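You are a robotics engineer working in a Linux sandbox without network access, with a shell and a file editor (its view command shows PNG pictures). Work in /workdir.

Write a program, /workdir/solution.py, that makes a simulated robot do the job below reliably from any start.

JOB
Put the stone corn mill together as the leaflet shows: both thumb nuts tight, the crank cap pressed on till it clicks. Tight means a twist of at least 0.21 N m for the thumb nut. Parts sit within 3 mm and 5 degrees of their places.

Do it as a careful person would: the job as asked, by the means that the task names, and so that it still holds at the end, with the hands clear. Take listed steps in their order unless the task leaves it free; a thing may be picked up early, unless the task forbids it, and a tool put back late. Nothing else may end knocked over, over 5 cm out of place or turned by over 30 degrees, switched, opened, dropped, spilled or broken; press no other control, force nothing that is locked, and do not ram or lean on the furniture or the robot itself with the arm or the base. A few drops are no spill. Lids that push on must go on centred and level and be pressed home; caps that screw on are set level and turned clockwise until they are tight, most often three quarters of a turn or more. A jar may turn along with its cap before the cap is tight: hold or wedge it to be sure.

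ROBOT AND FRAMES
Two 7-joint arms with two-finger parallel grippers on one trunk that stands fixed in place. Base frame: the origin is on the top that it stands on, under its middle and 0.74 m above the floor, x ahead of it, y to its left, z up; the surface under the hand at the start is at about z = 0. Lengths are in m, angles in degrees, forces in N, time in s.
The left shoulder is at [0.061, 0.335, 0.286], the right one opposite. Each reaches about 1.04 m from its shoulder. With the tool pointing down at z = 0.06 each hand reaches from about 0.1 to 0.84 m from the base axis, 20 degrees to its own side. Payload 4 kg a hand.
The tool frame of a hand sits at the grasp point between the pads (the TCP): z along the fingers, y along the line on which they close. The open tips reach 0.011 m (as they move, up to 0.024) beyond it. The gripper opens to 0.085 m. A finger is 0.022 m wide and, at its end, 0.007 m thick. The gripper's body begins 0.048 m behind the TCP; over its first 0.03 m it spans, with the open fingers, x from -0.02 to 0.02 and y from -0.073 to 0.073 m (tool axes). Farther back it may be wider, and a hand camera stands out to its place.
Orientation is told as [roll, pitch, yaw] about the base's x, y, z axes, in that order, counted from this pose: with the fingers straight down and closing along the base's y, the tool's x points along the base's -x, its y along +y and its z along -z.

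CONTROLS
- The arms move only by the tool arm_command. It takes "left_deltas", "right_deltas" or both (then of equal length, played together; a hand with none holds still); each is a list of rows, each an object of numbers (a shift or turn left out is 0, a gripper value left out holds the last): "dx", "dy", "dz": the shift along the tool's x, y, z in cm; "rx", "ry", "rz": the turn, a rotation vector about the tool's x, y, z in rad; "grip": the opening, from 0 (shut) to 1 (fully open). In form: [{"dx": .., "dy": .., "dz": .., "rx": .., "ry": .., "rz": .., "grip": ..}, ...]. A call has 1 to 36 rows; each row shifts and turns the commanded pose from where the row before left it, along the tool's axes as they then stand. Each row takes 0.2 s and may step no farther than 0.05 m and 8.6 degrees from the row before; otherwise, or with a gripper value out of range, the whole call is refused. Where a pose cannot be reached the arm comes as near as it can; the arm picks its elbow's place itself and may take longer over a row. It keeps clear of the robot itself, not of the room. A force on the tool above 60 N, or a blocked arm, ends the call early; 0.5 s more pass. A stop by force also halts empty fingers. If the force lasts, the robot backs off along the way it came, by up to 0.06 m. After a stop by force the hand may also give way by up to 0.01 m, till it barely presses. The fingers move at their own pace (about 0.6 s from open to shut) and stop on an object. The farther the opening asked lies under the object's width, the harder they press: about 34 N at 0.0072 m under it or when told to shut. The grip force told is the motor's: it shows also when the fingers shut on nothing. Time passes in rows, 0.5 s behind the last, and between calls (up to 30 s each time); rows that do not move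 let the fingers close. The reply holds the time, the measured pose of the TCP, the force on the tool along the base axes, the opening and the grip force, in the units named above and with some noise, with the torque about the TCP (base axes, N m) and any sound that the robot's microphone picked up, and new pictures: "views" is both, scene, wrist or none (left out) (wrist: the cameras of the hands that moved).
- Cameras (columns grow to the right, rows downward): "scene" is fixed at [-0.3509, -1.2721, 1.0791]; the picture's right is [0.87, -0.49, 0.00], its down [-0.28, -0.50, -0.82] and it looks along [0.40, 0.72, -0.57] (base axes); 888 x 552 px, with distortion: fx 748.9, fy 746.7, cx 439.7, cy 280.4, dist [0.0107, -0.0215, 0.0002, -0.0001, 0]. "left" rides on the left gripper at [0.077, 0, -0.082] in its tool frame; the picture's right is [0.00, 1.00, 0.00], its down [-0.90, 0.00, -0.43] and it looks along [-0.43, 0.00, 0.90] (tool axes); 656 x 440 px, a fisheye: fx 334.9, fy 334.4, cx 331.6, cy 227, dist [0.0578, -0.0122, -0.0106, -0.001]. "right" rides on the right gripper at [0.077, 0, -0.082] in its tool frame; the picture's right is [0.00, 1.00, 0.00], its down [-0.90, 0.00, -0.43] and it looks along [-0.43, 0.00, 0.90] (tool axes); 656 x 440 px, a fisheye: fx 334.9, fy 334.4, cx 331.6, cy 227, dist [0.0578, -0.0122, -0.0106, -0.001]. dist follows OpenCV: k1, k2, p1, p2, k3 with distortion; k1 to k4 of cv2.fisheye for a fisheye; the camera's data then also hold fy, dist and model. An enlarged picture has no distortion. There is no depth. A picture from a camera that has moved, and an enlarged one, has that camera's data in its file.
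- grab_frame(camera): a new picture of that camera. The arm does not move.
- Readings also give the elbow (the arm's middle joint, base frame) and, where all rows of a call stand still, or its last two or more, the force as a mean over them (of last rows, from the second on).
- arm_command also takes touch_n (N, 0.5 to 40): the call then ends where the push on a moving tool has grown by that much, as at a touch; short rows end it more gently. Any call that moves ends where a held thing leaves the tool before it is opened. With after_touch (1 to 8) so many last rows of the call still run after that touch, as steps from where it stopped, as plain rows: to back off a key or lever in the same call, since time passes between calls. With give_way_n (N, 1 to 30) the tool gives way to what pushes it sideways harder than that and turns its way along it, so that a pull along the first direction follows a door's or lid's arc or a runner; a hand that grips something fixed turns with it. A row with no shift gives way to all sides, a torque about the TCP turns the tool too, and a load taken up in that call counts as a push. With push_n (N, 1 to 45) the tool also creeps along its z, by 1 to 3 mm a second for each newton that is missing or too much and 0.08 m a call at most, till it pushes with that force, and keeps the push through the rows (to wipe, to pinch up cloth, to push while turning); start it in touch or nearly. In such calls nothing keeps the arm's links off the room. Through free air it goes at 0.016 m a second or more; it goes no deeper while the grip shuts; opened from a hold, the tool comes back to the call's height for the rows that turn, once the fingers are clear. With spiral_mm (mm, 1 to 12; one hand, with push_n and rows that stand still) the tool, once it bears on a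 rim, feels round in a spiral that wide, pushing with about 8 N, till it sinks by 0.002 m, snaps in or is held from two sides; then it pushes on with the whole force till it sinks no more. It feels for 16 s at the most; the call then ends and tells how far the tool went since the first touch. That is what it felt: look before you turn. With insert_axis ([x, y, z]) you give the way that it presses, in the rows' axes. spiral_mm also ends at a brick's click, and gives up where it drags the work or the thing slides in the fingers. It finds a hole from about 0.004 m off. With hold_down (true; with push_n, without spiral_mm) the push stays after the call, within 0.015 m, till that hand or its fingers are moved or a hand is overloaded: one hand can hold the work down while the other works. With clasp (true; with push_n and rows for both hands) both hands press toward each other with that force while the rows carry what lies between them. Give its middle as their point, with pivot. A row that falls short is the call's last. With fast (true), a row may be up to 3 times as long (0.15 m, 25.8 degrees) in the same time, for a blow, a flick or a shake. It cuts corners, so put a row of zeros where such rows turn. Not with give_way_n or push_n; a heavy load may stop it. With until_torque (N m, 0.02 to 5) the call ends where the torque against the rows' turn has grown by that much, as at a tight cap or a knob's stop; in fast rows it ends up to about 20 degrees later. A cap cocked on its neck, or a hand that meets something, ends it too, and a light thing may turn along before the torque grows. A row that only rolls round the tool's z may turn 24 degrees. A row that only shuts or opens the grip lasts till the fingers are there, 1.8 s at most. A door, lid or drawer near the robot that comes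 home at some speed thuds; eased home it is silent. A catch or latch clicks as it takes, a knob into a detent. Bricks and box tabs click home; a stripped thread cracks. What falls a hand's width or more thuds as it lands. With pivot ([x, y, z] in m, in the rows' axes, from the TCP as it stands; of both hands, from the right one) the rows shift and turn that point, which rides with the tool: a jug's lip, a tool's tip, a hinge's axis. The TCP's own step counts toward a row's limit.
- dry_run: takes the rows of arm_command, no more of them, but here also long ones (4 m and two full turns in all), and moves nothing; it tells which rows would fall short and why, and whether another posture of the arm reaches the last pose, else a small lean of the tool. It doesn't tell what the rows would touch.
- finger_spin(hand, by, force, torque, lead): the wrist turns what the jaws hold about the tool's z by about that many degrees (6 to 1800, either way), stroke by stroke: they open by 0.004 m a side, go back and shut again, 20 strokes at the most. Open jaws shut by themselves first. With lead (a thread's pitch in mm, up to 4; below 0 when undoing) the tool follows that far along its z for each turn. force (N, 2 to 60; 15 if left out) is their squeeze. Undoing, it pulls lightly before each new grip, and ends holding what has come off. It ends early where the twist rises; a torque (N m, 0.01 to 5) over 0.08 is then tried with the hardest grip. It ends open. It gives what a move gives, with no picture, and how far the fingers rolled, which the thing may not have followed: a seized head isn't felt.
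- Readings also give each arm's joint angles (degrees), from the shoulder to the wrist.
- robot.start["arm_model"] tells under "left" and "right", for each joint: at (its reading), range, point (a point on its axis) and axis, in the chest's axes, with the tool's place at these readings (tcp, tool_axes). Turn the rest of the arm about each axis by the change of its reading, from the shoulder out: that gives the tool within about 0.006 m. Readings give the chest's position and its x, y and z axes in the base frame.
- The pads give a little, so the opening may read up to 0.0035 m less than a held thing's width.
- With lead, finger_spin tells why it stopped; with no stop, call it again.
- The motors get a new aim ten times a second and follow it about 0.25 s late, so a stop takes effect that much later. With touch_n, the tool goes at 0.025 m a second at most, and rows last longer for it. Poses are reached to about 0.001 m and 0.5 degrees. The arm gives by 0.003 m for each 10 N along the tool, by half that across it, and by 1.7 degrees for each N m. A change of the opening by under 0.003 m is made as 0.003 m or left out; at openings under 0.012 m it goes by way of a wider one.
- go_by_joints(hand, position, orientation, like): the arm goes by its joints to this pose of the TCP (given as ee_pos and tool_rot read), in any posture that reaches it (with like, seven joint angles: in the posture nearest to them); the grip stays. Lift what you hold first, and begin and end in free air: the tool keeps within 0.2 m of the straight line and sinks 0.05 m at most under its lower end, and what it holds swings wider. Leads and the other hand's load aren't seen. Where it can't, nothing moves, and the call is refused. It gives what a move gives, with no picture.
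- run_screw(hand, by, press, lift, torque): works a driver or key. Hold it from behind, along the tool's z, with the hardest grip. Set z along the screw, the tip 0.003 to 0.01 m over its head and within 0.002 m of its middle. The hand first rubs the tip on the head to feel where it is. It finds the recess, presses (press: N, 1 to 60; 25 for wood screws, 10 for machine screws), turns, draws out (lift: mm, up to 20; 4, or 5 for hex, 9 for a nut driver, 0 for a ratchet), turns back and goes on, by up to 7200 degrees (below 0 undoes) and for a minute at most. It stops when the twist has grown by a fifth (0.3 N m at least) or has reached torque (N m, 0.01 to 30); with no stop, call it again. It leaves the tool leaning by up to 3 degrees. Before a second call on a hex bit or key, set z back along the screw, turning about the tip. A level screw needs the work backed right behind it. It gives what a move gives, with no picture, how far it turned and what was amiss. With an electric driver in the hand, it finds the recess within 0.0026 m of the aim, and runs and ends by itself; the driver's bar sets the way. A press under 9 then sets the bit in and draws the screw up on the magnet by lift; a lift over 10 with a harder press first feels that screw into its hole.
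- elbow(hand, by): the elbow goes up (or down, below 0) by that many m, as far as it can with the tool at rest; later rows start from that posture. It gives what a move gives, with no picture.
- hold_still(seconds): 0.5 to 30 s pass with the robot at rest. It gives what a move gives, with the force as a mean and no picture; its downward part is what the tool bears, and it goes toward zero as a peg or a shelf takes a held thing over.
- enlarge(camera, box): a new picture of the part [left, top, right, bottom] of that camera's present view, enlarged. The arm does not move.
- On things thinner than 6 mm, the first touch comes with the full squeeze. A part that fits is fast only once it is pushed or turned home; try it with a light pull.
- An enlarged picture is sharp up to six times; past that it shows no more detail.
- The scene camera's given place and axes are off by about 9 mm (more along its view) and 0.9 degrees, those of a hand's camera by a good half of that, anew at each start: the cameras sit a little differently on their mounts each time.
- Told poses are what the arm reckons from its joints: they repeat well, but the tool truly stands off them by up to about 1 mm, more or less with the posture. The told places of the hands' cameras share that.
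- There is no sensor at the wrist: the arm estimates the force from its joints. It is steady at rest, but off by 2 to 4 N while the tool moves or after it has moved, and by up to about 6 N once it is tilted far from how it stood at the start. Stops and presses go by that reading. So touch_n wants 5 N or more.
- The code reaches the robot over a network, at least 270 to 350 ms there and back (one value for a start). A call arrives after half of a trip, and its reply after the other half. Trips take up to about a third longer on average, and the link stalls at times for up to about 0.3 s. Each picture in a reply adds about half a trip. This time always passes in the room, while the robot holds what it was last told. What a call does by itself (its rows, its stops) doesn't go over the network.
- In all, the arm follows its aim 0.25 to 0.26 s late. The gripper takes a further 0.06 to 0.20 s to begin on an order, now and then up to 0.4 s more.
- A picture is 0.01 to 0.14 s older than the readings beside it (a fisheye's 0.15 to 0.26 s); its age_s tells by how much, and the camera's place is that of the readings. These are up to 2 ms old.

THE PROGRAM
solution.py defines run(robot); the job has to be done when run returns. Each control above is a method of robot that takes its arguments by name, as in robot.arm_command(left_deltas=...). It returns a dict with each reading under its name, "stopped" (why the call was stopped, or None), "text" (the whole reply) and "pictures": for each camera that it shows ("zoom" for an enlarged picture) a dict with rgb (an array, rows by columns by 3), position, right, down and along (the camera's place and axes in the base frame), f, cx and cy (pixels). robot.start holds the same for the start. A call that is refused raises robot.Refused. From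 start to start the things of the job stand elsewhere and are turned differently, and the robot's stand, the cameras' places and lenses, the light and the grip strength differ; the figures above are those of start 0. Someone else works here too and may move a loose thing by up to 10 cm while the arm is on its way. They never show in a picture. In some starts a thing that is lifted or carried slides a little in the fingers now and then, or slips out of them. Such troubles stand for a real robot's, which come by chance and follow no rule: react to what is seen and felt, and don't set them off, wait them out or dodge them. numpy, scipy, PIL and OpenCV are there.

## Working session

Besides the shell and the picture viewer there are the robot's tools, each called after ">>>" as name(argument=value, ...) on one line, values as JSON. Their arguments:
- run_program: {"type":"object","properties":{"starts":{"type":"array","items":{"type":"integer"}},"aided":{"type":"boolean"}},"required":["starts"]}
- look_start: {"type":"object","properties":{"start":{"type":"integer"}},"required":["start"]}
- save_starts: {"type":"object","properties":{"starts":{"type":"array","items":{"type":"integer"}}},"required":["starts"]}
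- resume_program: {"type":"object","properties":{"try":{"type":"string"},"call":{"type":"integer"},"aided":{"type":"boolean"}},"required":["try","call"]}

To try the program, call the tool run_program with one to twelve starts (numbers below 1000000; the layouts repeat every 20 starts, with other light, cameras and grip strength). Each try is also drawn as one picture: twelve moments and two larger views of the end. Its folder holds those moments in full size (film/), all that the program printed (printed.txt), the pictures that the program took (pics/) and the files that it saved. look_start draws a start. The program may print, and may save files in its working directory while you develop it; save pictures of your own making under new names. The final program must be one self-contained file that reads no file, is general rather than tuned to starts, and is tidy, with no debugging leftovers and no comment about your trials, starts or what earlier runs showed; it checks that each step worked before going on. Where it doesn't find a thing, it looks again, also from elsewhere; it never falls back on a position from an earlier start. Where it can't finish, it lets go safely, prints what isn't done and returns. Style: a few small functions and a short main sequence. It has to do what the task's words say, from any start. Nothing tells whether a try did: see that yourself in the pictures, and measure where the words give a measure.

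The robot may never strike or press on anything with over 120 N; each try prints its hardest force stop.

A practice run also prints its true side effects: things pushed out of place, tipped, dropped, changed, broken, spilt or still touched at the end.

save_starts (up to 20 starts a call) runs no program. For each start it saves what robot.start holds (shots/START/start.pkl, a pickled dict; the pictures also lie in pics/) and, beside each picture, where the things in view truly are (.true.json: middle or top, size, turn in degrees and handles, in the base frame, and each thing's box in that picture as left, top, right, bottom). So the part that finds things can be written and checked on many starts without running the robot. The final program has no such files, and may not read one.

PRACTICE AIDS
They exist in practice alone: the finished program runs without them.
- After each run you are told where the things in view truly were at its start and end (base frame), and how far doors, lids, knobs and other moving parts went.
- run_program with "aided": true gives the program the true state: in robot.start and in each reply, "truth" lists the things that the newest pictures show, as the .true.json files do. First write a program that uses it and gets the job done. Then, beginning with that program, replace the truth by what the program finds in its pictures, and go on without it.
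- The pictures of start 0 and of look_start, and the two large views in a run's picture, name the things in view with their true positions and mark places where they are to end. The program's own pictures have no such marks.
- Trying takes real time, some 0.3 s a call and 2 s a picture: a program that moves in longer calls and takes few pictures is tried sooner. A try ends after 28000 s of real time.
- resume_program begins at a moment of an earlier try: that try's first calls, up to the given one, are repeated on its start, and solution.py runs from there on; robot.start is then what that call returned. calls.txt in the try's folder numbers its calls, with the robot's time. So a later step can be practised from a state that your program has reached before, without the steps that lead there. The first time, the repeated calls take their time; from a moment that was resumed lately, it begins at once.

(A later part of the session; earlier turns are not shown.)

```bash
cd /workdir && ls && wc -l src/*.py && cat build.sh && cat src/f_job.py
```

```text
__pycache__
base.py
build.sh
cal0.py
cal1.py
cam0_left.npy
cam0_right.npy
cam1_left_cam.npy
cam1_left_tcp.npy
cam1_right_cam.npy
cam1_right_tcp.npy
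dev.py
dims.py
dims2.py
dims3.py
ex1.py
ex2.py
ex3.py
ex4.py
fk.py
hough.py
hough2.py
k0.py
lg.sh
m1.py
m2.py
m3.py
m4.py
m5.py
mt0.pkl
pics
runs
sheet.py
shots
solution.py
src
start0
sv.py
t1.py
t2.py
t3.py
t4.py
t5.py
t6.py
t7.py
v
v0.py
  153 src/a_geom.py
   87 src/b_shapes.py
  133 src/c_vision.py
   63 src/c_xsurvey.py
  144 src/d_hand.py
  114 src/e_plan.py
  345 src/f_job.py
   85 src/y_debug.py
 1124 total
#!/bin/bash
# build.sh [main.py] : development build
cat src/[a-h]_*.py src/y_debug.py $1 > solution.py
python3 -m py_compile solution.py


# ------------------------------------------------------------------ looking round

def find_foot(views):
    return Survey(views).find(PLATE, (RED, PLATE[0]), [(upright((0, 0, BOARD), yaw), 1) for yaw in range(-20, 21, 5)])


def park(bench, hand):
    """Take a hand out of the way, with the elbow up."""
    rest = tool((0.40, hand.sign * 0.40 - 0.08 + 0.5 * bench.mill[1, 3], 0.34), 0)
    if norm((hand.pose - rest)[:3, 3]) > 0.01:
        bench.travel(hand, rest)
    if abs(hand.read('joint angles')[2]) > 25:
        hand.swing(rest)


def take_turn(bench, hand):
    """Make room for one hand to work."""
    for other in bench.hands:
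        if other is not hand or abs(hand.read('joint angles')[2]) > 45:
            park(bench, other)


def calibrate(bench, hand):
    """Find the foot exactly, and the camera's true place on the hand, from views all round the foot."""
    take_turn(bench, hand)
    bench.travel(hand, tool(apply(bench.mill, (0, 0, 0.24)), 0))
    views = [hand.look()]
    hand.mill = find_foot(views)
    if hand.mill is None:
        raise Trouble('the foot is not where it seemed to be')
    for y, turn in ((None, 0), (-STUD, 0), (0, -80), (STUD, 0), (0, 80)):
        if y is not None:
            at = apply(hand.mill, (0, y * hand.sign / 1000, 0.165))
            bench.travel(hand, tool(at, bearing(at - hand.shoulder) + turn))
            views += [hand.look([solid], hand.mill, 0.012) for solid in FOOT if solid.at[1] * y * hand.sign >= 0]
        mount, mill = hand.mount, hand.mill
        values, quality = fit(FOOT, views, lambda v, view: inv(view.tool @ mount @ frame(v[:3], v[3:6]))
                              @ mill @ upright((*v[6:8], 0), v[8]), [0.005] * 3 + [0.6] * 3 + [0.01, 0.01, 3], 0.015)
        hand.mount, hand.mill = mount @ frame(values[:3], values[3:6]), mill @ upright((*values[6:8], 0), values[8])
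        note('calibrate', quality, values[:3] * 1000, values[3:6], hand.mill[:3, 3] * 1000, heading(hand.mill))
    if quality < 0.3:
        raise Trouble('the foot was not recognised')
    bench.mill = hand.mill


def set_up(bench):
    """Find the foot, from elsewhere if need be, and get to know both cameras."""
    for x in (0.36, 0.28, 0.46):
        for hand in bench.hands[::-1]:
            hand.swing(tool((x, 0.3 * hand.sign - 0.03, 0.34), 0))
        bench.mill = find_foot([hand.look() for hand in bench.hands])
        if bench.mill is not None:
            break
    else:
        raise Trouble('the mill foot was not found')
    for hand in bench.hands[::-1]:
        bench.parts[1].pose = bench.mill @ frame((*np.array(HOLDER) / 1000, 0))
        calibrate(bench, hand)


def survey(bench):
    """Look over the whole board for the loose parts, and again from elsewhere if one is missing."""
    for x, height in ((-0.01, 0.28), (-0.07, 0.24), (0.06, 0.32)):
        views = []
        for hand in sorted(bench.hands, key=lambda hand: hand.sign * hand.pose[1, 3]):
            take_turn(bench, hand)
            hand.set_fingers(0.085)
            for y in (0.04, 0.19, 0.34):
                bench.travel(hand, tool(apply(bench.mill, (x, hand.sign * y, height)), 0))
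                views.append(hand.look())
        bench.identify(views)
        if all(part.pose is not None for part in bench.parts):
            return


def locate(hand, shape, pose, reach=0.008):
    """The exact pose of a thing that stands near that pose, or None."""
    view = hand.look(shape, pose, reach + 0.004)
    values, quality = fit(shape, [view], lambda v, view: inv(view.tool @ view.mount) @ pose @ upright((*v[:2], 0), v[2]),
                          [reach, reach, 5], reach)
    note('locate', quality, values[:2] * 1000, values[2])
    return pose @ upright((*values[:2], 0), values[2]) if quality > 0.3 else None


def is_seated(hand, part, seat):
    """Whether the camera shows the part down on its seat."""
    rest = seat @ frame(turn=(0, DROOP * (part.name == 'crank'), 0))
    view = hand.look(part.shape, rest, 0.008)
    values, quality = fit(part.shape, [view], lambda v, view: inv(view.tool @ view.mount) @ rest @ frame(v[:3], v[3:]),
                          [0.002, 0.002, 0.002, 1, 1, 3], 0.005)
    note('seated', quality, apply(inv(hand.mill) @ rest, values[:3]) * 1000 - np.array(part.seat) * (0, 1, 1), values[3:])
    return quality > 0.35 and abs(values[2]) < 0.003 and norm(values[:2]) < 0.005


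# ------------------------------------------------------------------ handling

class Load:
    """A part in a hand."""

    def __init__(self, bench, part, grip, hand, hold):
        """Look at the part closely and close the fingers on it."""
        self.bench, self.part, self.hand, self.width = bench, part, hand, grip.width / 1000
        take_turn(bench, hand)
        hand.set_fingers(self.width + 2 * GAPE)
        tall = max(skin(part.shape)[:, 2].max(), 0.038)
        bench.travel(hand, raised(part.pose @ hold, 0.03 + tall - grip.at[2] / 1000))
        pose = locate(hand, part.shape, part.pose)
        if pose is None:
            raise Trouble(f'the {part.name} is not where it was')
        part.pose = pose
        hand.go(raised(pose @ hold, hand.pose[2, 3] - (pose @ hold)[2, 3]))
        if hand.move(pose @ hold, touch_n=10):
            raise Trouble(f'something is in the way of the fingers at the {part.name}')
        hand.set_fingers(0)
        self.held = inv(hand.pose) @ pose
        self.held[1, 3] = inv(hold)[1, 3]
        self.check()
        bench.load = self

    @property
    def pose(self):
        return self.hand.pose @ self.held

    def above(self, place):
        return self.pose[2, 3] - place[2, 3]

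    def is_held(self):
        return abs(self.hand.read('width') - self.width + 0.0005) < min(0.004, self.width * 0.6)

    def check(self):
        if not self.is_held():
            raise Trouble(f'the {self.part.name} is not in the fingers')

    def inspect(self):
        """See how the part sits in the fingers now."""
        self.check()
        hand, held, pads = self.hand, self.held, frame((0, 0, tip(self.width) - 0.005))

        def slid(v):
            return pads @ frame(v[:3], v[3:]) @ inv(pads) @ held

        view = hand.look(self.part.shape, self.pose, 0.008)
        values, quality = fit(self.part.shape, [view], lambda v, view: inv(view.mount) @ slid(v),
                              [0.002, 0.0005, 0.003, 1, 4, 3], 0.005)
        note('in hand', quality, values[:3] * 1000, values[3:])
        if quality > 0.25:
            self.held = slid(values)

    def carry(self, place):
        self.hand.go(raised(self.hand.aim, 0.045 if self.part.name == 'spindle' else 0.02), step=0.01)
        self.bench.travel(self.hand, place @ inv(self.held), self)
        self.inspect()

    def bring(self, place):
        self.hand.go(place @ inv(self.held))

    def sink(self, place):
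        """Straight down, until it touches."""
        self.hand.move(raised(self.hand.aim, -self.above(place) - 0.006), step=0.003, touch_n=7)
        note('above', self.above(place) * 1000)
        self.check()

    def slide_on(self, seat, entry, rest):
        """Slide the part down to `rest` above its seat; where it catches, look again and feel for the way."""
        for attempt in range(4):
            self.bring(raised(seat, entry + 0.004))
            self.sink(seat)
            if self.above(seat) > rest:
                self.inspect()
            if self.above(seat) > rest and attempt:
                self.hand.send([{}], push_n=10, spiral_mm=4, insert_axis=(-self.hand.pose[2, :3]).tolist())
                self.sink(seat)
            if self.above(seat) <= rest:
                return
            self.hand.move(raised(self.hand.pose, entry + 0.008 - self.above(seat)), step=0.005)
            self.inspect()
        raise Trouble(f'the {self.part.name} does not go down')

    def release(self, place, rise):
        self.hand.set_fingers(self.width + 2 * GAPE)
        self.part.pose, self.bench.load = place, None
        self.hand.move(raised(self.hand.pose, rise))

    def put_down(self, place):
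        gap = 0.04 if self.part.name == 'spindle' else 0.006
        self.carry(raised(place, gap + 0.006))
        self.bring(raised(place, gap))
        self.sink(place)
        self.release(place, 0.05)


def fetch(bench, part):
    """Take a part in its proper grip, after moving it into the open if need be; returns it and its seat."""
    twins = [twin for twin in bench.parts if twin.name == part.name and not twin.home and twin.pose is not None]
    if not twins:
        raise Trouble(f'the {part.name} was not found')
    for _ in range(3):
        for twin in twins:
            part.pose, twin.pose = twin.pose, part.pose
            plan = bench.choose(part, part.grip, lambda hand: seats(part, hand.mill))
            if plan:
                return Load(bench, part, part.grip, *plan[:2]), plan[2]
        places, grip, twins = bench.free_places(part), part.spare or part.grip, [part]
        plan = bench.choose(part, grip, lambda hand: places)
        if plan is None:
            break
        Load(bench, part, grip, *plan[:2]).put_down(plan[2])
    raise Trouble(f'there is no way to take the {part.name}')


# ------------------------------------------------------------------ the job

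def twist(hand, degrees):
    """Turn what the fingers hold a little further and let go; returns the twist that it took."""
    hand.send([{'rz': float(np.radians(degrees))}, {}, {}, {}])
    holding = hand.read('moment')[2]
    hand.set_fingers(0.036)
    note('twist', holding, hand.read('moment')[2])
    return holding - hand.read('moment')[2]


def tighten(load, seat):
    """Run a nut down its stud, in strokes of half a turn, until it is tight."""
    hand, middle = load.hand, bearing(seat[:3, 3] - load.hand.shoulder)

    def holding(gap, turn):
        return seat @ upright((0, 0, gap), middle + turn - heading(seat @ inv(load.held))) @ inv(load.held)

    gap = load.above(seat)
    for _ in range(20):
        start = wrap(heading(hand.pose) - middle)
        stopped = hand.move(holding(gap - PITCH * (start + 90) / 360, -90), until_torque=0.35)
        gap -= PITCH * (start - wrap(heading(hand.pose) - middle)) / 360
        load.check()
        note('stroke', gap * 1000, hand.read('elbow'))
        if stopped and gap < 0.002:
            for degrees in (5, 6, 7):
                if twist(hand, degrees) > 0.33:
                    return
                hand.set_fingers(0)
        hand.set_fingers(0.036)
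        hand.go(holding(gap, 90))
        hand.set_fingers(0)
    raise Trouble('the thumb nut does not get tight')


def press_home(hand):
    """Press on the cap, harder and harder, until it clicks."""
    for force in (16, 24, 32):
        hand.send([{}] * 8, push_n=force)
        if set(hand.sounds) - {'thud'}:
            return
    raise Trouble('the cap did not click')


def way_on(bench, hand, part, seat):
    """The seat, lined up with the spindle for the parts that fit it closely."""
    spindle = seats(bench.parts[1], hand.mill)[0]
    if part.name in ('crank', 'cap'):
        head = locate(hand, HEAD if part.name == 'crank' else HEAD[1:], spindle, 0.005)
        spindle = seat if head is None else head
    elif part.name != 'lower stone':
        return seat
    return upright((*spindle[:2, 3], seat[2, 3]), heading(seat) + wrap(heading(spindle) - heading(seat), 90) * bool(part.yaws))


def fit_part(bench, part):
    """One step of the leaflet."""
    load, seat = fetch(bench, part)
    hand, entry = load.hand, part.entry / 1000
    load.carry(raised(seat, entry + 0.03))
    hand.sounds.clear()
    way = way_on(bench, hand, part, seat)
    load.slide_on(way, entry, 0.0105 if part.name == 'thumb nut' else 0.003)
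    bench.load = None
    if part.name == 'thumb nut':
        tighten(load, seat)
    if part.name == 'cap':
        press_home(hand)
    if way is not seat:
        hand.move(raised(seat, load.above(seat)) @ inv(load.held))
    part.home = True
    load.release(seat, entry + 0.03)
    if not is_seated(hand, part, seat):
        raise Trouble(f'the {part.name} does not show on its seat')


def let_go(bench):
    """Put back what a hand still holds, open the fingers and draw them clear."""
    if bench.load and bench.load.is_held():
        bench.load.put_down(bench.load.part.pose)
    bench.load = None
    for hand in bench.hands:
        hand.set_fingers(hand.read('width') + 2 * GAPE)
        hand.move(raised(hand.pose, max(0.28 - hand.pose[2, 3], 0)))


def recover(bench, part):
    """After a mishap: see whether the part is on its seat, and else look over the board afresh."""
    let_go(bench)
    hand = min(bench.hands, key=lambda hand: hand.sign * hand.pose[1, 3])
    seat = seats(part, hand.mill)[0]
    take_turn(bench, hand)
    hand.set_fingers(0.085)
    bench.travel(hand, tool((*seat[:2, 3], 0.25), bearing(seat[:3, 3] - hand.shoulder)))
    part.home = is_seated(hand, part, seat) and (part.home or part.name not in ('thumb nut', 'cap'))
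    if part.home:
        part.pose = seat
    else:
        survey(bench)


def persist(bench, part):
    """Do a step, and set about it anew after a mishap."""
    for attempt in range(5):
        try:
            if attempt:
                recover(bench, part)
            if not part.home:
                fit_part(bench, part)
            return
        except Trouble as trouble:
            print(trouble)
    raise Trouble(f'gave up on the {part.name}')


def run(robot):
    bench = Bench(robot)
    try:
        set_up(bench)
        survey(bench)
        for part in bench.parts:
            persist(bench, part)
    except (Trouble, robot.Refused) as trouble:
        print(trouble)
    try:
        let_go(bench)
        for hand in bench.hands if bench.mill is not None else []:
            park(bench, hand)
    except (Trouble, robot.Refused) as trouble:
        print(trouble)
    undone = [part.name for part in bench.parts if not part.home]
    print('not fitted: ' + ', '.join(undone) if undone else 'the mill is assembled')
```

```bash
cd /workdir && cat src/a_geom.py src/b_shapes.py
```

```text
"""Assemble the stone corn mill in the leaflet's order, guided by the hand cameras.

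Poses are 4x4 matrices in the base frame (m, degrees); shapes are written in mm.
"""
from dataclasses import dataclass, field

import cv2
import numpy as np
from numpy.linalg import inv, norm
from scipy.spatial.transform import Rotation


class Trouble(Exception):
    """A step did not work out."""


# ------------------------------------------------------------------ geometry

def frame(at=(0, 0, 0), turn=(0, 0, 0)):
    """Pose from a place and a rotation vector in degrees."""
    pose = np.eye(4)
    pose[:3, :3] = cv2.Rodrigues(np.radians(np.array(turn, float)))[0]
    pose[:3, 3] = at
    return pose


def upright(at, yaw=0.0):
    return frame(at, (0, 0, yaw))


def tool(at, facing, tilt=0.0):
    """Fingers down, camera on the side `facing`, wrist leaning that way by `tilt`."""
    return upright(at, facing) @ frame(turn=(0, tilt, 0)) @ np.diag([1.0, -1, -1, 1])


def apply(pose, points):
    return np.asarray(points) @ pose[:3, :3].T + pose[:3, 3]


def raised(pose, by):
    return frame((0, 0, by)) @ pose


def turn_of(pose):
    return Rotation.from_matrix(pose[:3, :3]).as_rotvec(degrees=True)


def bearing(vector):
    return np.degrees(np.arctan2(vector[1], vector[0]))


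def heading(pose):
    return bearing(pose[:3, 0])


def lean(pose):
    """Angle between a part's axis and the vertical."""
    return np.degrees(np.arccos(np.clip(pose[2, 2], -1, 1)))


def wrap(angle, period=360):
    return (angle + period / 2) % period - period / 2


def inside(polygon, u, v):
    hit = np.zeros(u.shape, bool)
    for (a, b), (c, d) in zip(polygon, np.roll(polygon, 1, 0)):
        if b != d:
            hit ^= ((b > v) != (d > v)) & (u < a + (c - a) * (v - b) / (d - b))
    return hit


def segment(start, end):
    """Points along a straight edge, and its direction at each."""
    start, end = np.array(start), np.array(end)
    length = norm(end - start)
    points = np.linspace(start, end, int(6 + min(length, 0.06) * 400))[1:-1]
    return points, np.tile((end - start) / length, (len(points), 1))


class Lathe:
    """A solid of revolution, given by its (radius, height) profile."""

    def __init__(self, *profile, at=(0, 0)):
        self.profile, self.at = np.array(profile) / 1000, np.array([*at, 0]) / 1000

    def holds(self, points):
        return inside(self.profile, norm((points - self.at)[..., :2], axis=-1), points[..., 2])

    def discs(self):
        return self.at + self.profile[:, 1:] * (0, 0, 1), self.profile[:, 0]

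    def skin(self):
        a = np.radians(np.arange(0, 360, 30))
        return np.vstack([self.at + np.stack([r * np.cos(a), r * np.sin(a), z + 0 * a], 1) for r, z in self.profile])

    def edges(self, eye):
        towards = eye - self.at
        for (r, z), (next_r, next_z) in zip(self.profile, np.roll(self.profile, -1, 0)):
            if r > 0:
                a = np.linspace(0, 2 * np.pi, int(20 + r * 1500), endpoint=False)
                yield (self.at + np.stack([r * np.cos(a), r * np.sin(a), z + 0 * a], 1),
                       np.stack([-np.sin(a), np.cos(a), 0 * a], 1))
            if r == next_r and next_z > z and 0 < r < norm(towards[:2]):
                half = np.degrees(np.arccos(r / norm(towards[:2])))
                for side in (half, -half):
                    rim = upright(self.at, bearing(towards) + side)
                    yield segment(*apply(rim, [(r, 0, z), (r, 0, next_z)]))


class Block:
    """An upright box between two corners."""

    def __init__(self, low, high):
        self.low, self.high = np.array(low) / 1000, np.array(high) / 1000

    def holds(self, points):
        return ((points > self.low) & (points < self.high)).all(-1)

    def grid(self, spacing):
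        counts = np.ceil((self.high - self.low) / spacing).astype(int) + 1
        return np.stack(np.meshgrid(*map(np.linspace, self.low, self.high, counts)), -1).reshape(-1, 3)

    def discs(self):
        points = self.grid(0.012)
        return points, np.full(len(points), 0.001)

    def skin(self):
        points = self.grid((0.014, 0.014, 0.04))
        return points[((points == self.low) | (points == self.high)).any(1)]

    def edges(self, eye):
        (x0, y0, z0), (x1, y1, z1) = self.low, self.high
        corners = [(x0, y0), (x1, y0), (x1, y1), (x0, y1)]
        for a, b in zip(corners, corners[1:] + corners[:1]):
            yield segment((*a, z1), (*b, z1))
            if z1 - z0 > 0.01:
                yield segment((*a, z0), (*a, z1))


def hidden(shape, points, eye):
    """Which of the points the shape hides from the eye."""
    rays = (eye - points) / norm(eye - points, axis=1, keepdims=True)
    samples = points[:, None] + rays[:, None] * np.geomspace(0.0006, 0.1, 50)[:, None]
    return np.any([solid.holds(samples).any(1) for solid in shape], 0)


def outline(shape, eye):
    """The shape's edge points that the eye sees, and their directions."""
    points, along = map(np.vstack, zip(*[edge for solid in shape for edge in solid.edges(eye)]))
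    seen = ~hidden(shape, points, eye)
    return points[seen], along[seen]


# ------------------------------------------------------------------ the mill

BOARD = 0.012  # height of the parts board
STUD = 96  # from the mill's axis to each stud
PITCH = 0.00125  # of the studs' thread
HOLDER = (110, 165)  # the board's socket for the spindle, from the foot
DARK, BRASS, RED = 2, 3, 4  # a survey's channels, after the two for edges

PLATE = [Block((-75, -115, 17), (75, 115, 18))]
FOOT = [Lathe((6.2, 18), (22, 18), (22, 53.4), (21.4, 54), (8.2, 54), (6.2, 52))] + [
    Lathe((0, 18), (11, 18), (11, 74), (4, 74), (4, 130.4), (3, 132), (0, 132), at=(0, y)) for y in (STUD, -STUD)]
FIXTURES = [Lathe((0, 0), (r, 0), (r, top), at=at) for at, r, top in (
    [(HOLDER, 11, 35), ((30, 165), 8, 20), ((-130, -160), 6, 16), ((-130, -210), 6, 16)]  # on the board
    + [((-120, -495), 35, 62), ((-100, -585), 35, 62), ((0, 0), 75, 16), ((0, 60), 80, 16), ((0, -60), 80, 16)]
    + [((240 + 0.5 * z, y), 50, z) for z in (50, 120, 190, 255) for y in range(-330, 331, 60)])]  # the leaflet
ROBOT = np.array([(0.06, 0.33, 0.055, 0.4), (0.06, -0.33, 0.055, 0.4), (0, 0, 0.07, 0.4)])
ROOM = (0.34, 0.49)  # how far from the foot the wrist may go, for the walls
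DROOP = 4.5  # of the crank, by the play of its square hole
GAPE = 0.006  # room on each side of a part when the fingers come or go
PAN = [Lathe((23.5, 0), (73, 0), (76, 29.5), (74.5, 29.5), (71.5, 2), (25.5, 2), (25.5, 13.5), (23.5, 13.5))]
SPINDLE = [Lathe((0, 0), (6, 0), (6, 144), (0, 144)), Block((-4, -4, 144), (4, 4, 159)),
           Lathe((0, 159), (3, 159), (3, 167.8), (1.8, 169), (0, 169))]
HEAD = [Lathe((0, 132), (6, 132), (6, 144), (0, 144))] + SPINDLE[1:]
LOWER = [Lathe((6.5, 0), (50, 0), (50, 19.4), (12.8, 20), (12.6, 34), (7.5, 34), (6.5, 33))]
UPPER = [Lathe((14.5, 0), (50, 0), (50, 20.3), (26, 21.2), (26, 34.4), (25.4, 35), (15.5, 35), (14.5, 34))]
WORM = [Lathe((6.55, 0), (9.4, 0), (9, 58), (7.55, 58), (6.55, 57))]
SLEEVE = [Lathe((4.5, 0), (10, 0), (10, 35.8), (5.5, 36), (4.5, 35))]
HOPPER = [Lathe((13, 0), (16, 0), (16, 7), (58, 33.7), (58, 46), (55, 46), (55, 35), (13, 8))] + [
    solid for s in (1, -1) for solid in (
        Lathe((5, 0), (13.6, 0), (13.6, 5.6), (5.6, 5.6), (5, 4.4), at=(s * STUD, 0)),
        Block((min(s * 16, s * 86), -11, 0), (max(s * 16, s * 86), 11, 4)))]
NUT = [Lathe((4.35, 0), (9.5, 0), (9.5, 4), (13.5, 5), (13.5, 16), (13, 17), (4.35, 17))]
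CRANK = [Lathe((0, 0), (12, 0), (12, 11.6), (0, 12)), Block((-4.3, -4.3, 11), (4.3, 4.3, 12)),
         Block((9, -8, 0), (90, 8, 8)), Lathe((0, 8), (12.6, 12), (12.6, 41), (0, 44), at=(81, 0))]
CAP = [Lathe((0, 0), (11, 0), (11, 14.2), (0, 16))]


@dataclass
class Grip:
    """Where a part may be gripped (mm, in its own frame)."""
    at: tuple  # how far down the fingertips reach
    width: float
    tilts: tuple = (0, 10, 20, 30, 40)
    facings: tuple = tuple(range(0, 360, 15))

    def pose(self, facing, tilt):
        sine = np.sin(np.radians(tilt))
        at = np.array(self.at) / 1000 + (0, 0, 0.011 * (1 - abs(sine)) * abs(sine))
        return tool(at, facing, tilt) @ frame((-0.011 * sine, 0, -tip(self.width / 1000)))


@dataclass(eq=False)
class Part:
    name: str
    shape: list
    tint: tuple  # its colour, and where that shows
    seat: tuple  # where its base belongs (mm, in the foot's frame)
    entry: float  # how far above the seat it first meets what it goes on to (mm)
    grip: Grip
    spare: Grip = None  # for moving it to where the proper grip is possible
    yaws: tuple = ()  # its headings on the seat; none if it is round
    pose: np.ndarray = None
    home: bool = False


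def parts():
    """The parts in the leaflet's order.

    Those on the spindle take up their play on the side away from the crank, which offsets its droop.
    """
    return [
        Part('pan', PAN, (), (0, 0, 18), 36, Grip((0, 0, 4), 52, (0, 10))),
        Part('spindle', SPINDLE, (), (0, 0, 18), 36, Grip((0, 0, 106), 12, (0,)), yaws=(0, 90, 180, 270)),
        Part('lower stone', LOWER, (), (1.7, 0, 54), 133, Grip((0, 0, 23.5), 25.5, (30, 35))),
        Part('upper stone', UPPER, (BRASS, Lathe((20, 35))), (0.8, 0, 74.5), 112.5, Grip((0, 0, 23.5), 52, (30, 35))),
        Part('worm', WORM, (DARK, Lathe((2, 58))), (1, 0, 88), 99, Grip((0, 0, 37), 23, (0,)), Grip((0, 0, 30), 23)),
        *[Part('sleeve', SLEEVE, (DARK, Lathe((6, 30))), (0, y, 74), 58, Grip((0, 0, 16), 20)) for y in (STUD, -STUD)],
        Part('hopper', HOPPER, (), (0, 0, 110), 77, Grip((0, 56.5, 36.5), 4, (0,), (0, 180)), yaws=(90, 270)),
        *[Part('thumb nut', NUT, (BRASS, Lathe((11, 12))), (0, y, 115.5), 16.5, Grip((0, 0, 6), 27, (0,)), Grip((0, 0, 4), 27))
          for y in (STUD, -STUD)],
        Part('crank', CRANK, (RED, Lathe((8, 12))), (1.5, 0, 162), 25, Grip((0, 0, 1.5), 24, (0,), (0, 180)),
             Grip((81, 0, 16), 26), (180,)),
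        Part('cap', CAP, (DARK, Lathe((6, 12))), (1.7, 0, 177), 10, Grip((0, 0, 3), 22, (0,)), Grip((0, 0, 3), 22))]


SEARCH_ORDER = ('upper stone', 'pan', 'hopper', 'lower stone', 'crank', 'thumb nut', 'sleeve', 'worm', 'cap')
```

```bash
cd /workdir && cat src/c_vision.py src/c_xsurvey.py
```

```text
# ------------------------------------------------------------------ vision

MOUNT = frame((0.077, 0, -0.082), (0, -25.5, 0)) @ upright((0, 0, 0), 90)  # camera in the tool's frame


def sample(image, pixels):
    u, v = np.moveaxis(pixels.astype('f4'), -1, 0)
    return cv2.remap(image, u, v, cv2.INTER_LINEAR)


class View:
    """A picture from a hand's camera, with the tool's pose when it was taken."""

    def __init__(self, picture, tool_pose, mount=MOUNT, fingers=()):
        self.lens, self.tool, self.mount, self.fingers = picture, tool_pose, mount, fingers
        self.rgb = picture['rgb'].astype('f4')

    def pixels(self, points):
        """Where points, given in the camera's frame, lie in the picture."""
        lens, (x, y, z) = self.lens, np.moveaxis(points, -1, 0)
        scale = 1 / np.maximum(z, 1e-6)
        if lens.get('model') == 'fisheye':
            r = np.hypot(x, y) + 1e-12
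            angle = np.arctan2(r, z)
            scale = angle * np.polyval([*lens['dist'][::-1], 1], angle ** 2) / r
        return np.stack([lens['f'] * x * scale + lens['cx'],
                         lens.get('fy', lens['f']) * y * scale + lens['cy']], -1)

    def clear(self):
        """1 where the picture is not taken up by the fingers."""
        mask = np.ones(self.rgb.shape[:2], 'u1')
        for solid in self.fingers:
            cv2.fillConvexPoly(mask, cv2.convexHull(self.pixels(apply(inv(self.mount), solid.skin())).astype('i4')), 0)
        return cv2.erode(mask, np.ones((13, 13)), borderValue=0).astype('f4')

    def trace(self, shape, pose):
        """The visible edge points of a shape at that pose in the camera's frame, their pixels and normals."""
        points, along = outline(shape, inv(pose)[:3, 3])
        pixels = self.pixels(apply(pose, points))
        tangents = self.pixels(apply(pose, points + 1e-4 * along)) - pixels
        normals = tangents[:, ::-1] * (-1, 1) / (norm(tangents, axis=1, keepdims=True) + 1e-12)
        seen = ((pixels > 3) & (pixels < np.array(self.rgb.shape[1::-1]) - 4)).all(1)
        if self.fingers:
            seen &= ~hidden(self.fingers, apply(MOUNT @ pose, points), MOUNT[:3, 3])
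        return points[seen], pixels[seen], normals[seen]

    def snap(self, pixels, normals, reach):
        """How far along each normal the best edge lies, and how clear it is (0 to 1)."""
        image = cv2.GaussianBlur(self.rgb, (0, 0), max(0.8, reach / 10))
        steps = np.linspace(-reach, reach, 25)
        lines = pixels[:, None] + steps[:, None] * normals[:, None]
        profile = sum(sample(image, lines + k * normals[:, None, ::-1] * (1, -1)) for k in (-2, 0, 2)) / 3
        slope = norm(profile[:, 2:] - profile[:, :-2], axis=2) * 6 / min(reach, 10)
        before, here, after = slope[:, :-2], slope[:, 1:-1], slope[:, 2:]
        peaks = here * (here >= before) * (here >= after)
        best = np.arange(len(pixels)), np.argmax(peaks * np.exp(-3 * (steps[2:-2] / reach) ** 2), 1)
        between = 0.5 * (before - after)[best] / np.minimum((before - 2 * here + after)[best], -1e-6)
        return steps[2 + best[1]] + np.clip(between, -1, 1) * reach / 12, peaks[best] ** 2 / (peaks[best] ** 2 + 9)

    def best_shift(self, pixels, normals, reach):
        """The shift of an outline, up to `reach` pixels, that lays it best on the picture's edges."""
        step = max(1.0, reach / 20)
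        field_ = edge_field(self.rgb, step)
        shifts = np.mgrid[-20:21, -20:21].reshape(2, -1).T * reach / 20
        found = sample(field_, pixels + shifts[:, None])
        return shifts[np.argmax((found * doubled(normals)).sum((1, 2)))]


def doubled(directions):
    """Directions at twice their angle, so that opposite ones agree."""
    x, y = np.moveaxis(directions, -1, 0)
    return np.stack([x * x - y * y, 2 * x * y], -1)


def edge_field(rgb, blur):
    """The doubled direction across the edge at each pixel; clear edges have length 1."""
    image = cv2.GaussianBlur(rgb, (0, 0), max(0.8, blur / 2))
    slope = np.stack(np.gradient(image, axis=(1, 0)), -1) * max(1, blur / 2)
    return cv2.GaussianBlur(doubled(slope).sum(2) / ((slope ** 2).sum((2, 3))[..., None] + 16), (0, 0), blur / 1.5)


def fit(shape, views, place, slack, reach):
    """Lay the shape's edges on those in the views.

    place(values, view) is the shape's pose in that view's camera, `slack` tells how far from
    zero each value may lie, and `reach` (m) how far off the outline may be at first.
    Returns the values and the share of the outline that was found.
    """
    slack, values = np.array(slack, float), np.zeros(len(slack))
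    for round_, window in enumerate((0, 14, 10, 7, 5, 4, 3, 3)):
        rows, misses, weights = [], [], []
        for view in views:
            pose = place(values, view)
            points, pixels, normals = view.trace(shape, pose)
            if len(points) < 10:
                continue
            per_m = view.lens['f'] / norm(apply(pose, points), axis=1).mean()
            if round_ == 0:
                miss, weight = normals @ view.best_shift(pixels, normals, reach * per_m), np.ones(len(points))
            else:
                miss, weight = view.snap(pixels, normals, np.clip(window * per_m / 8000, 3, window))
            nudged = [view.pixels(apply(place(values + d, view), points)) for d in np.diag(slack / 100)]
            rows.append(((np.array(nudged) - pixels) * normals).sum(2).T * 100)
            misses.append(miss)
            weights.append(weight)
        if not rows:
            return values, 0.0
        rows, misses, weights = map(np.concatenate, (rows, misses, weights))
        step, left = np.zeros(len(slack)), misses
        for _ in range(5):
            trust = weights / (1 + (left / (window / 3 or 1e3)) ** 2) ** 2 / 20
            step = np.linalg.solve(rows.T * trust @ rows + np.eye(len(slack)),
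                                   rows.T * trust @ misses - values / slack)
            left = misses - rows @ step
        values += step * slack
    return values, float(np.mean(weights * (abs(left) < 1.3)))


def refine(shape, view, guesses, slack, reach, pivot=(0, 0, 0)):
    """The pose near one of the guesses that fits the view best, and how well it does.

    `slack` is for shifts along and turns about the shape's own axes, through the pivot.
    """
    def moved(guess, values):
        return guess @ frame(pivot) @ frame(values[:3], values[3:]) @ inv(frame(pivot))

    results = []
    for guess in guesses:
        values, quality = fit(shape, [view], lambda v, view: inv(view.tool @ view.mount) @ moved(guess, v), slack, reach)
        results.append((moved(guess, values), quality))
    return max(results, key=lambda result: result[1])



def colours(rgb):
    """How dark, brassy and red each pixel is (0 to 1), given its colour relative to the board's."""
    red, green, blue = np.moveaxis(np.log(rgb + 0.03), -1, 0)
    return np.clip(np.dstack([-1.6 * np.maximum(red, green) - 0.5,
                              3 * (green - blue) - 0.6 - 3 * np.maximum(red - green - 0.4, 0),
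                              4 * (red - green) - 1]), 0, 1)


class Survey:
    """Several views, laid over each other on level planes above the bench."""
    STEP = 0.002
    GRID = np.moveaxis(np.mgrid[0.05:0.68:STEP, -0.68:0.68:STEP, 0:1], 0, -1)[:, :, 0]

    def __init__(self, views):
        self.views, self.layers = views, {}

    def layer(self, height):
        """The edge directions and colours that the views agree on at that height (mm)."""
        if height not in self.layers:
            total, weight = 0, 0.1
            for view in self.views:
                seen = apply(inv(view.tool @ view.mount), self.GRID + (0, 0, height / 1000))
                pixels = view.pixels(seen)
                image = sample(view.rgb / np.median(view.rgb[100:250], (0, 1)), pixels)
                trust = (sample(view.clear(), pixels) * (seen[..., 2] / norm(seen, axis=2)).clip(0) ** 2)[..., None]
                total, weight = total + trust * np.dstack([edge_field(image * 90, 1), colours(image)]), weight + trust
            self.layers[height] = (total / weight).astype('f4')
        return self.layers[height]

    def match(self, points, wanted):
        """For each place, how well the layers show what is wanted at those points around it."""
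        total, heights = 0, np.round(points[:, 2] * 500).astype(int) * 2
        cells = np.round(points[:, :2] / self.STEP).astype(int)
        reach = abs(cells).max()
        for height in set(heights):
            kernel = np.zeros((2 * reach + 1, 2 * reach + 1, 5), 'f4')
            np.add.at(kernel, tuple((cells[heights == height] + reach).T), wanted[heights == height])
            total = total + sum(cv2.filter2D(self.layer(height)[..., k], -1, kernel[..., k], borderType=0)
                                for k in range(5) if kernel[..., k].any())
        return total / len(points)

    def likeness(self, shape, tint, stance):
        """For each place, how much it looks like the shape in that stance."""
        points, along = outline(shape, apply(inv(stance), (0, 0, 1)))
        points, along = apply(stance, points), along @ stance[:3, :3].T
        level = abs(along[:, 2]) < 0.5
        score = self.match(points[level], np.pad(doubled(along[level, :2] * (1, -1)), ((0, 0), (0, 3))))
        if tint:
            patch = apply(stance, tint[1].skin())
            score *= 0.3 + 0.7 * self.match(patch, np.tile(np.eye(5)[tint[0]], (len(patch), 1)))
        return score

    def find(self, shape, tint, stances):
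        """The pose that looks most like the shape, or None; each stance comes with a map of its odds."""
        best, pose = 0.2, None
        for stance, where in stances:
            score = self.likeness(shape, tint, stance) * where
            if score.max() > best:
                best, pose = score.max(), frame(self.GRID.reshape(-1, 3)[score.argmax()]) @ stance
        note('found', best, None if pose is None else pose[:3, 3] * 1000, None if pose is None else heading(pose))
        return pose
```

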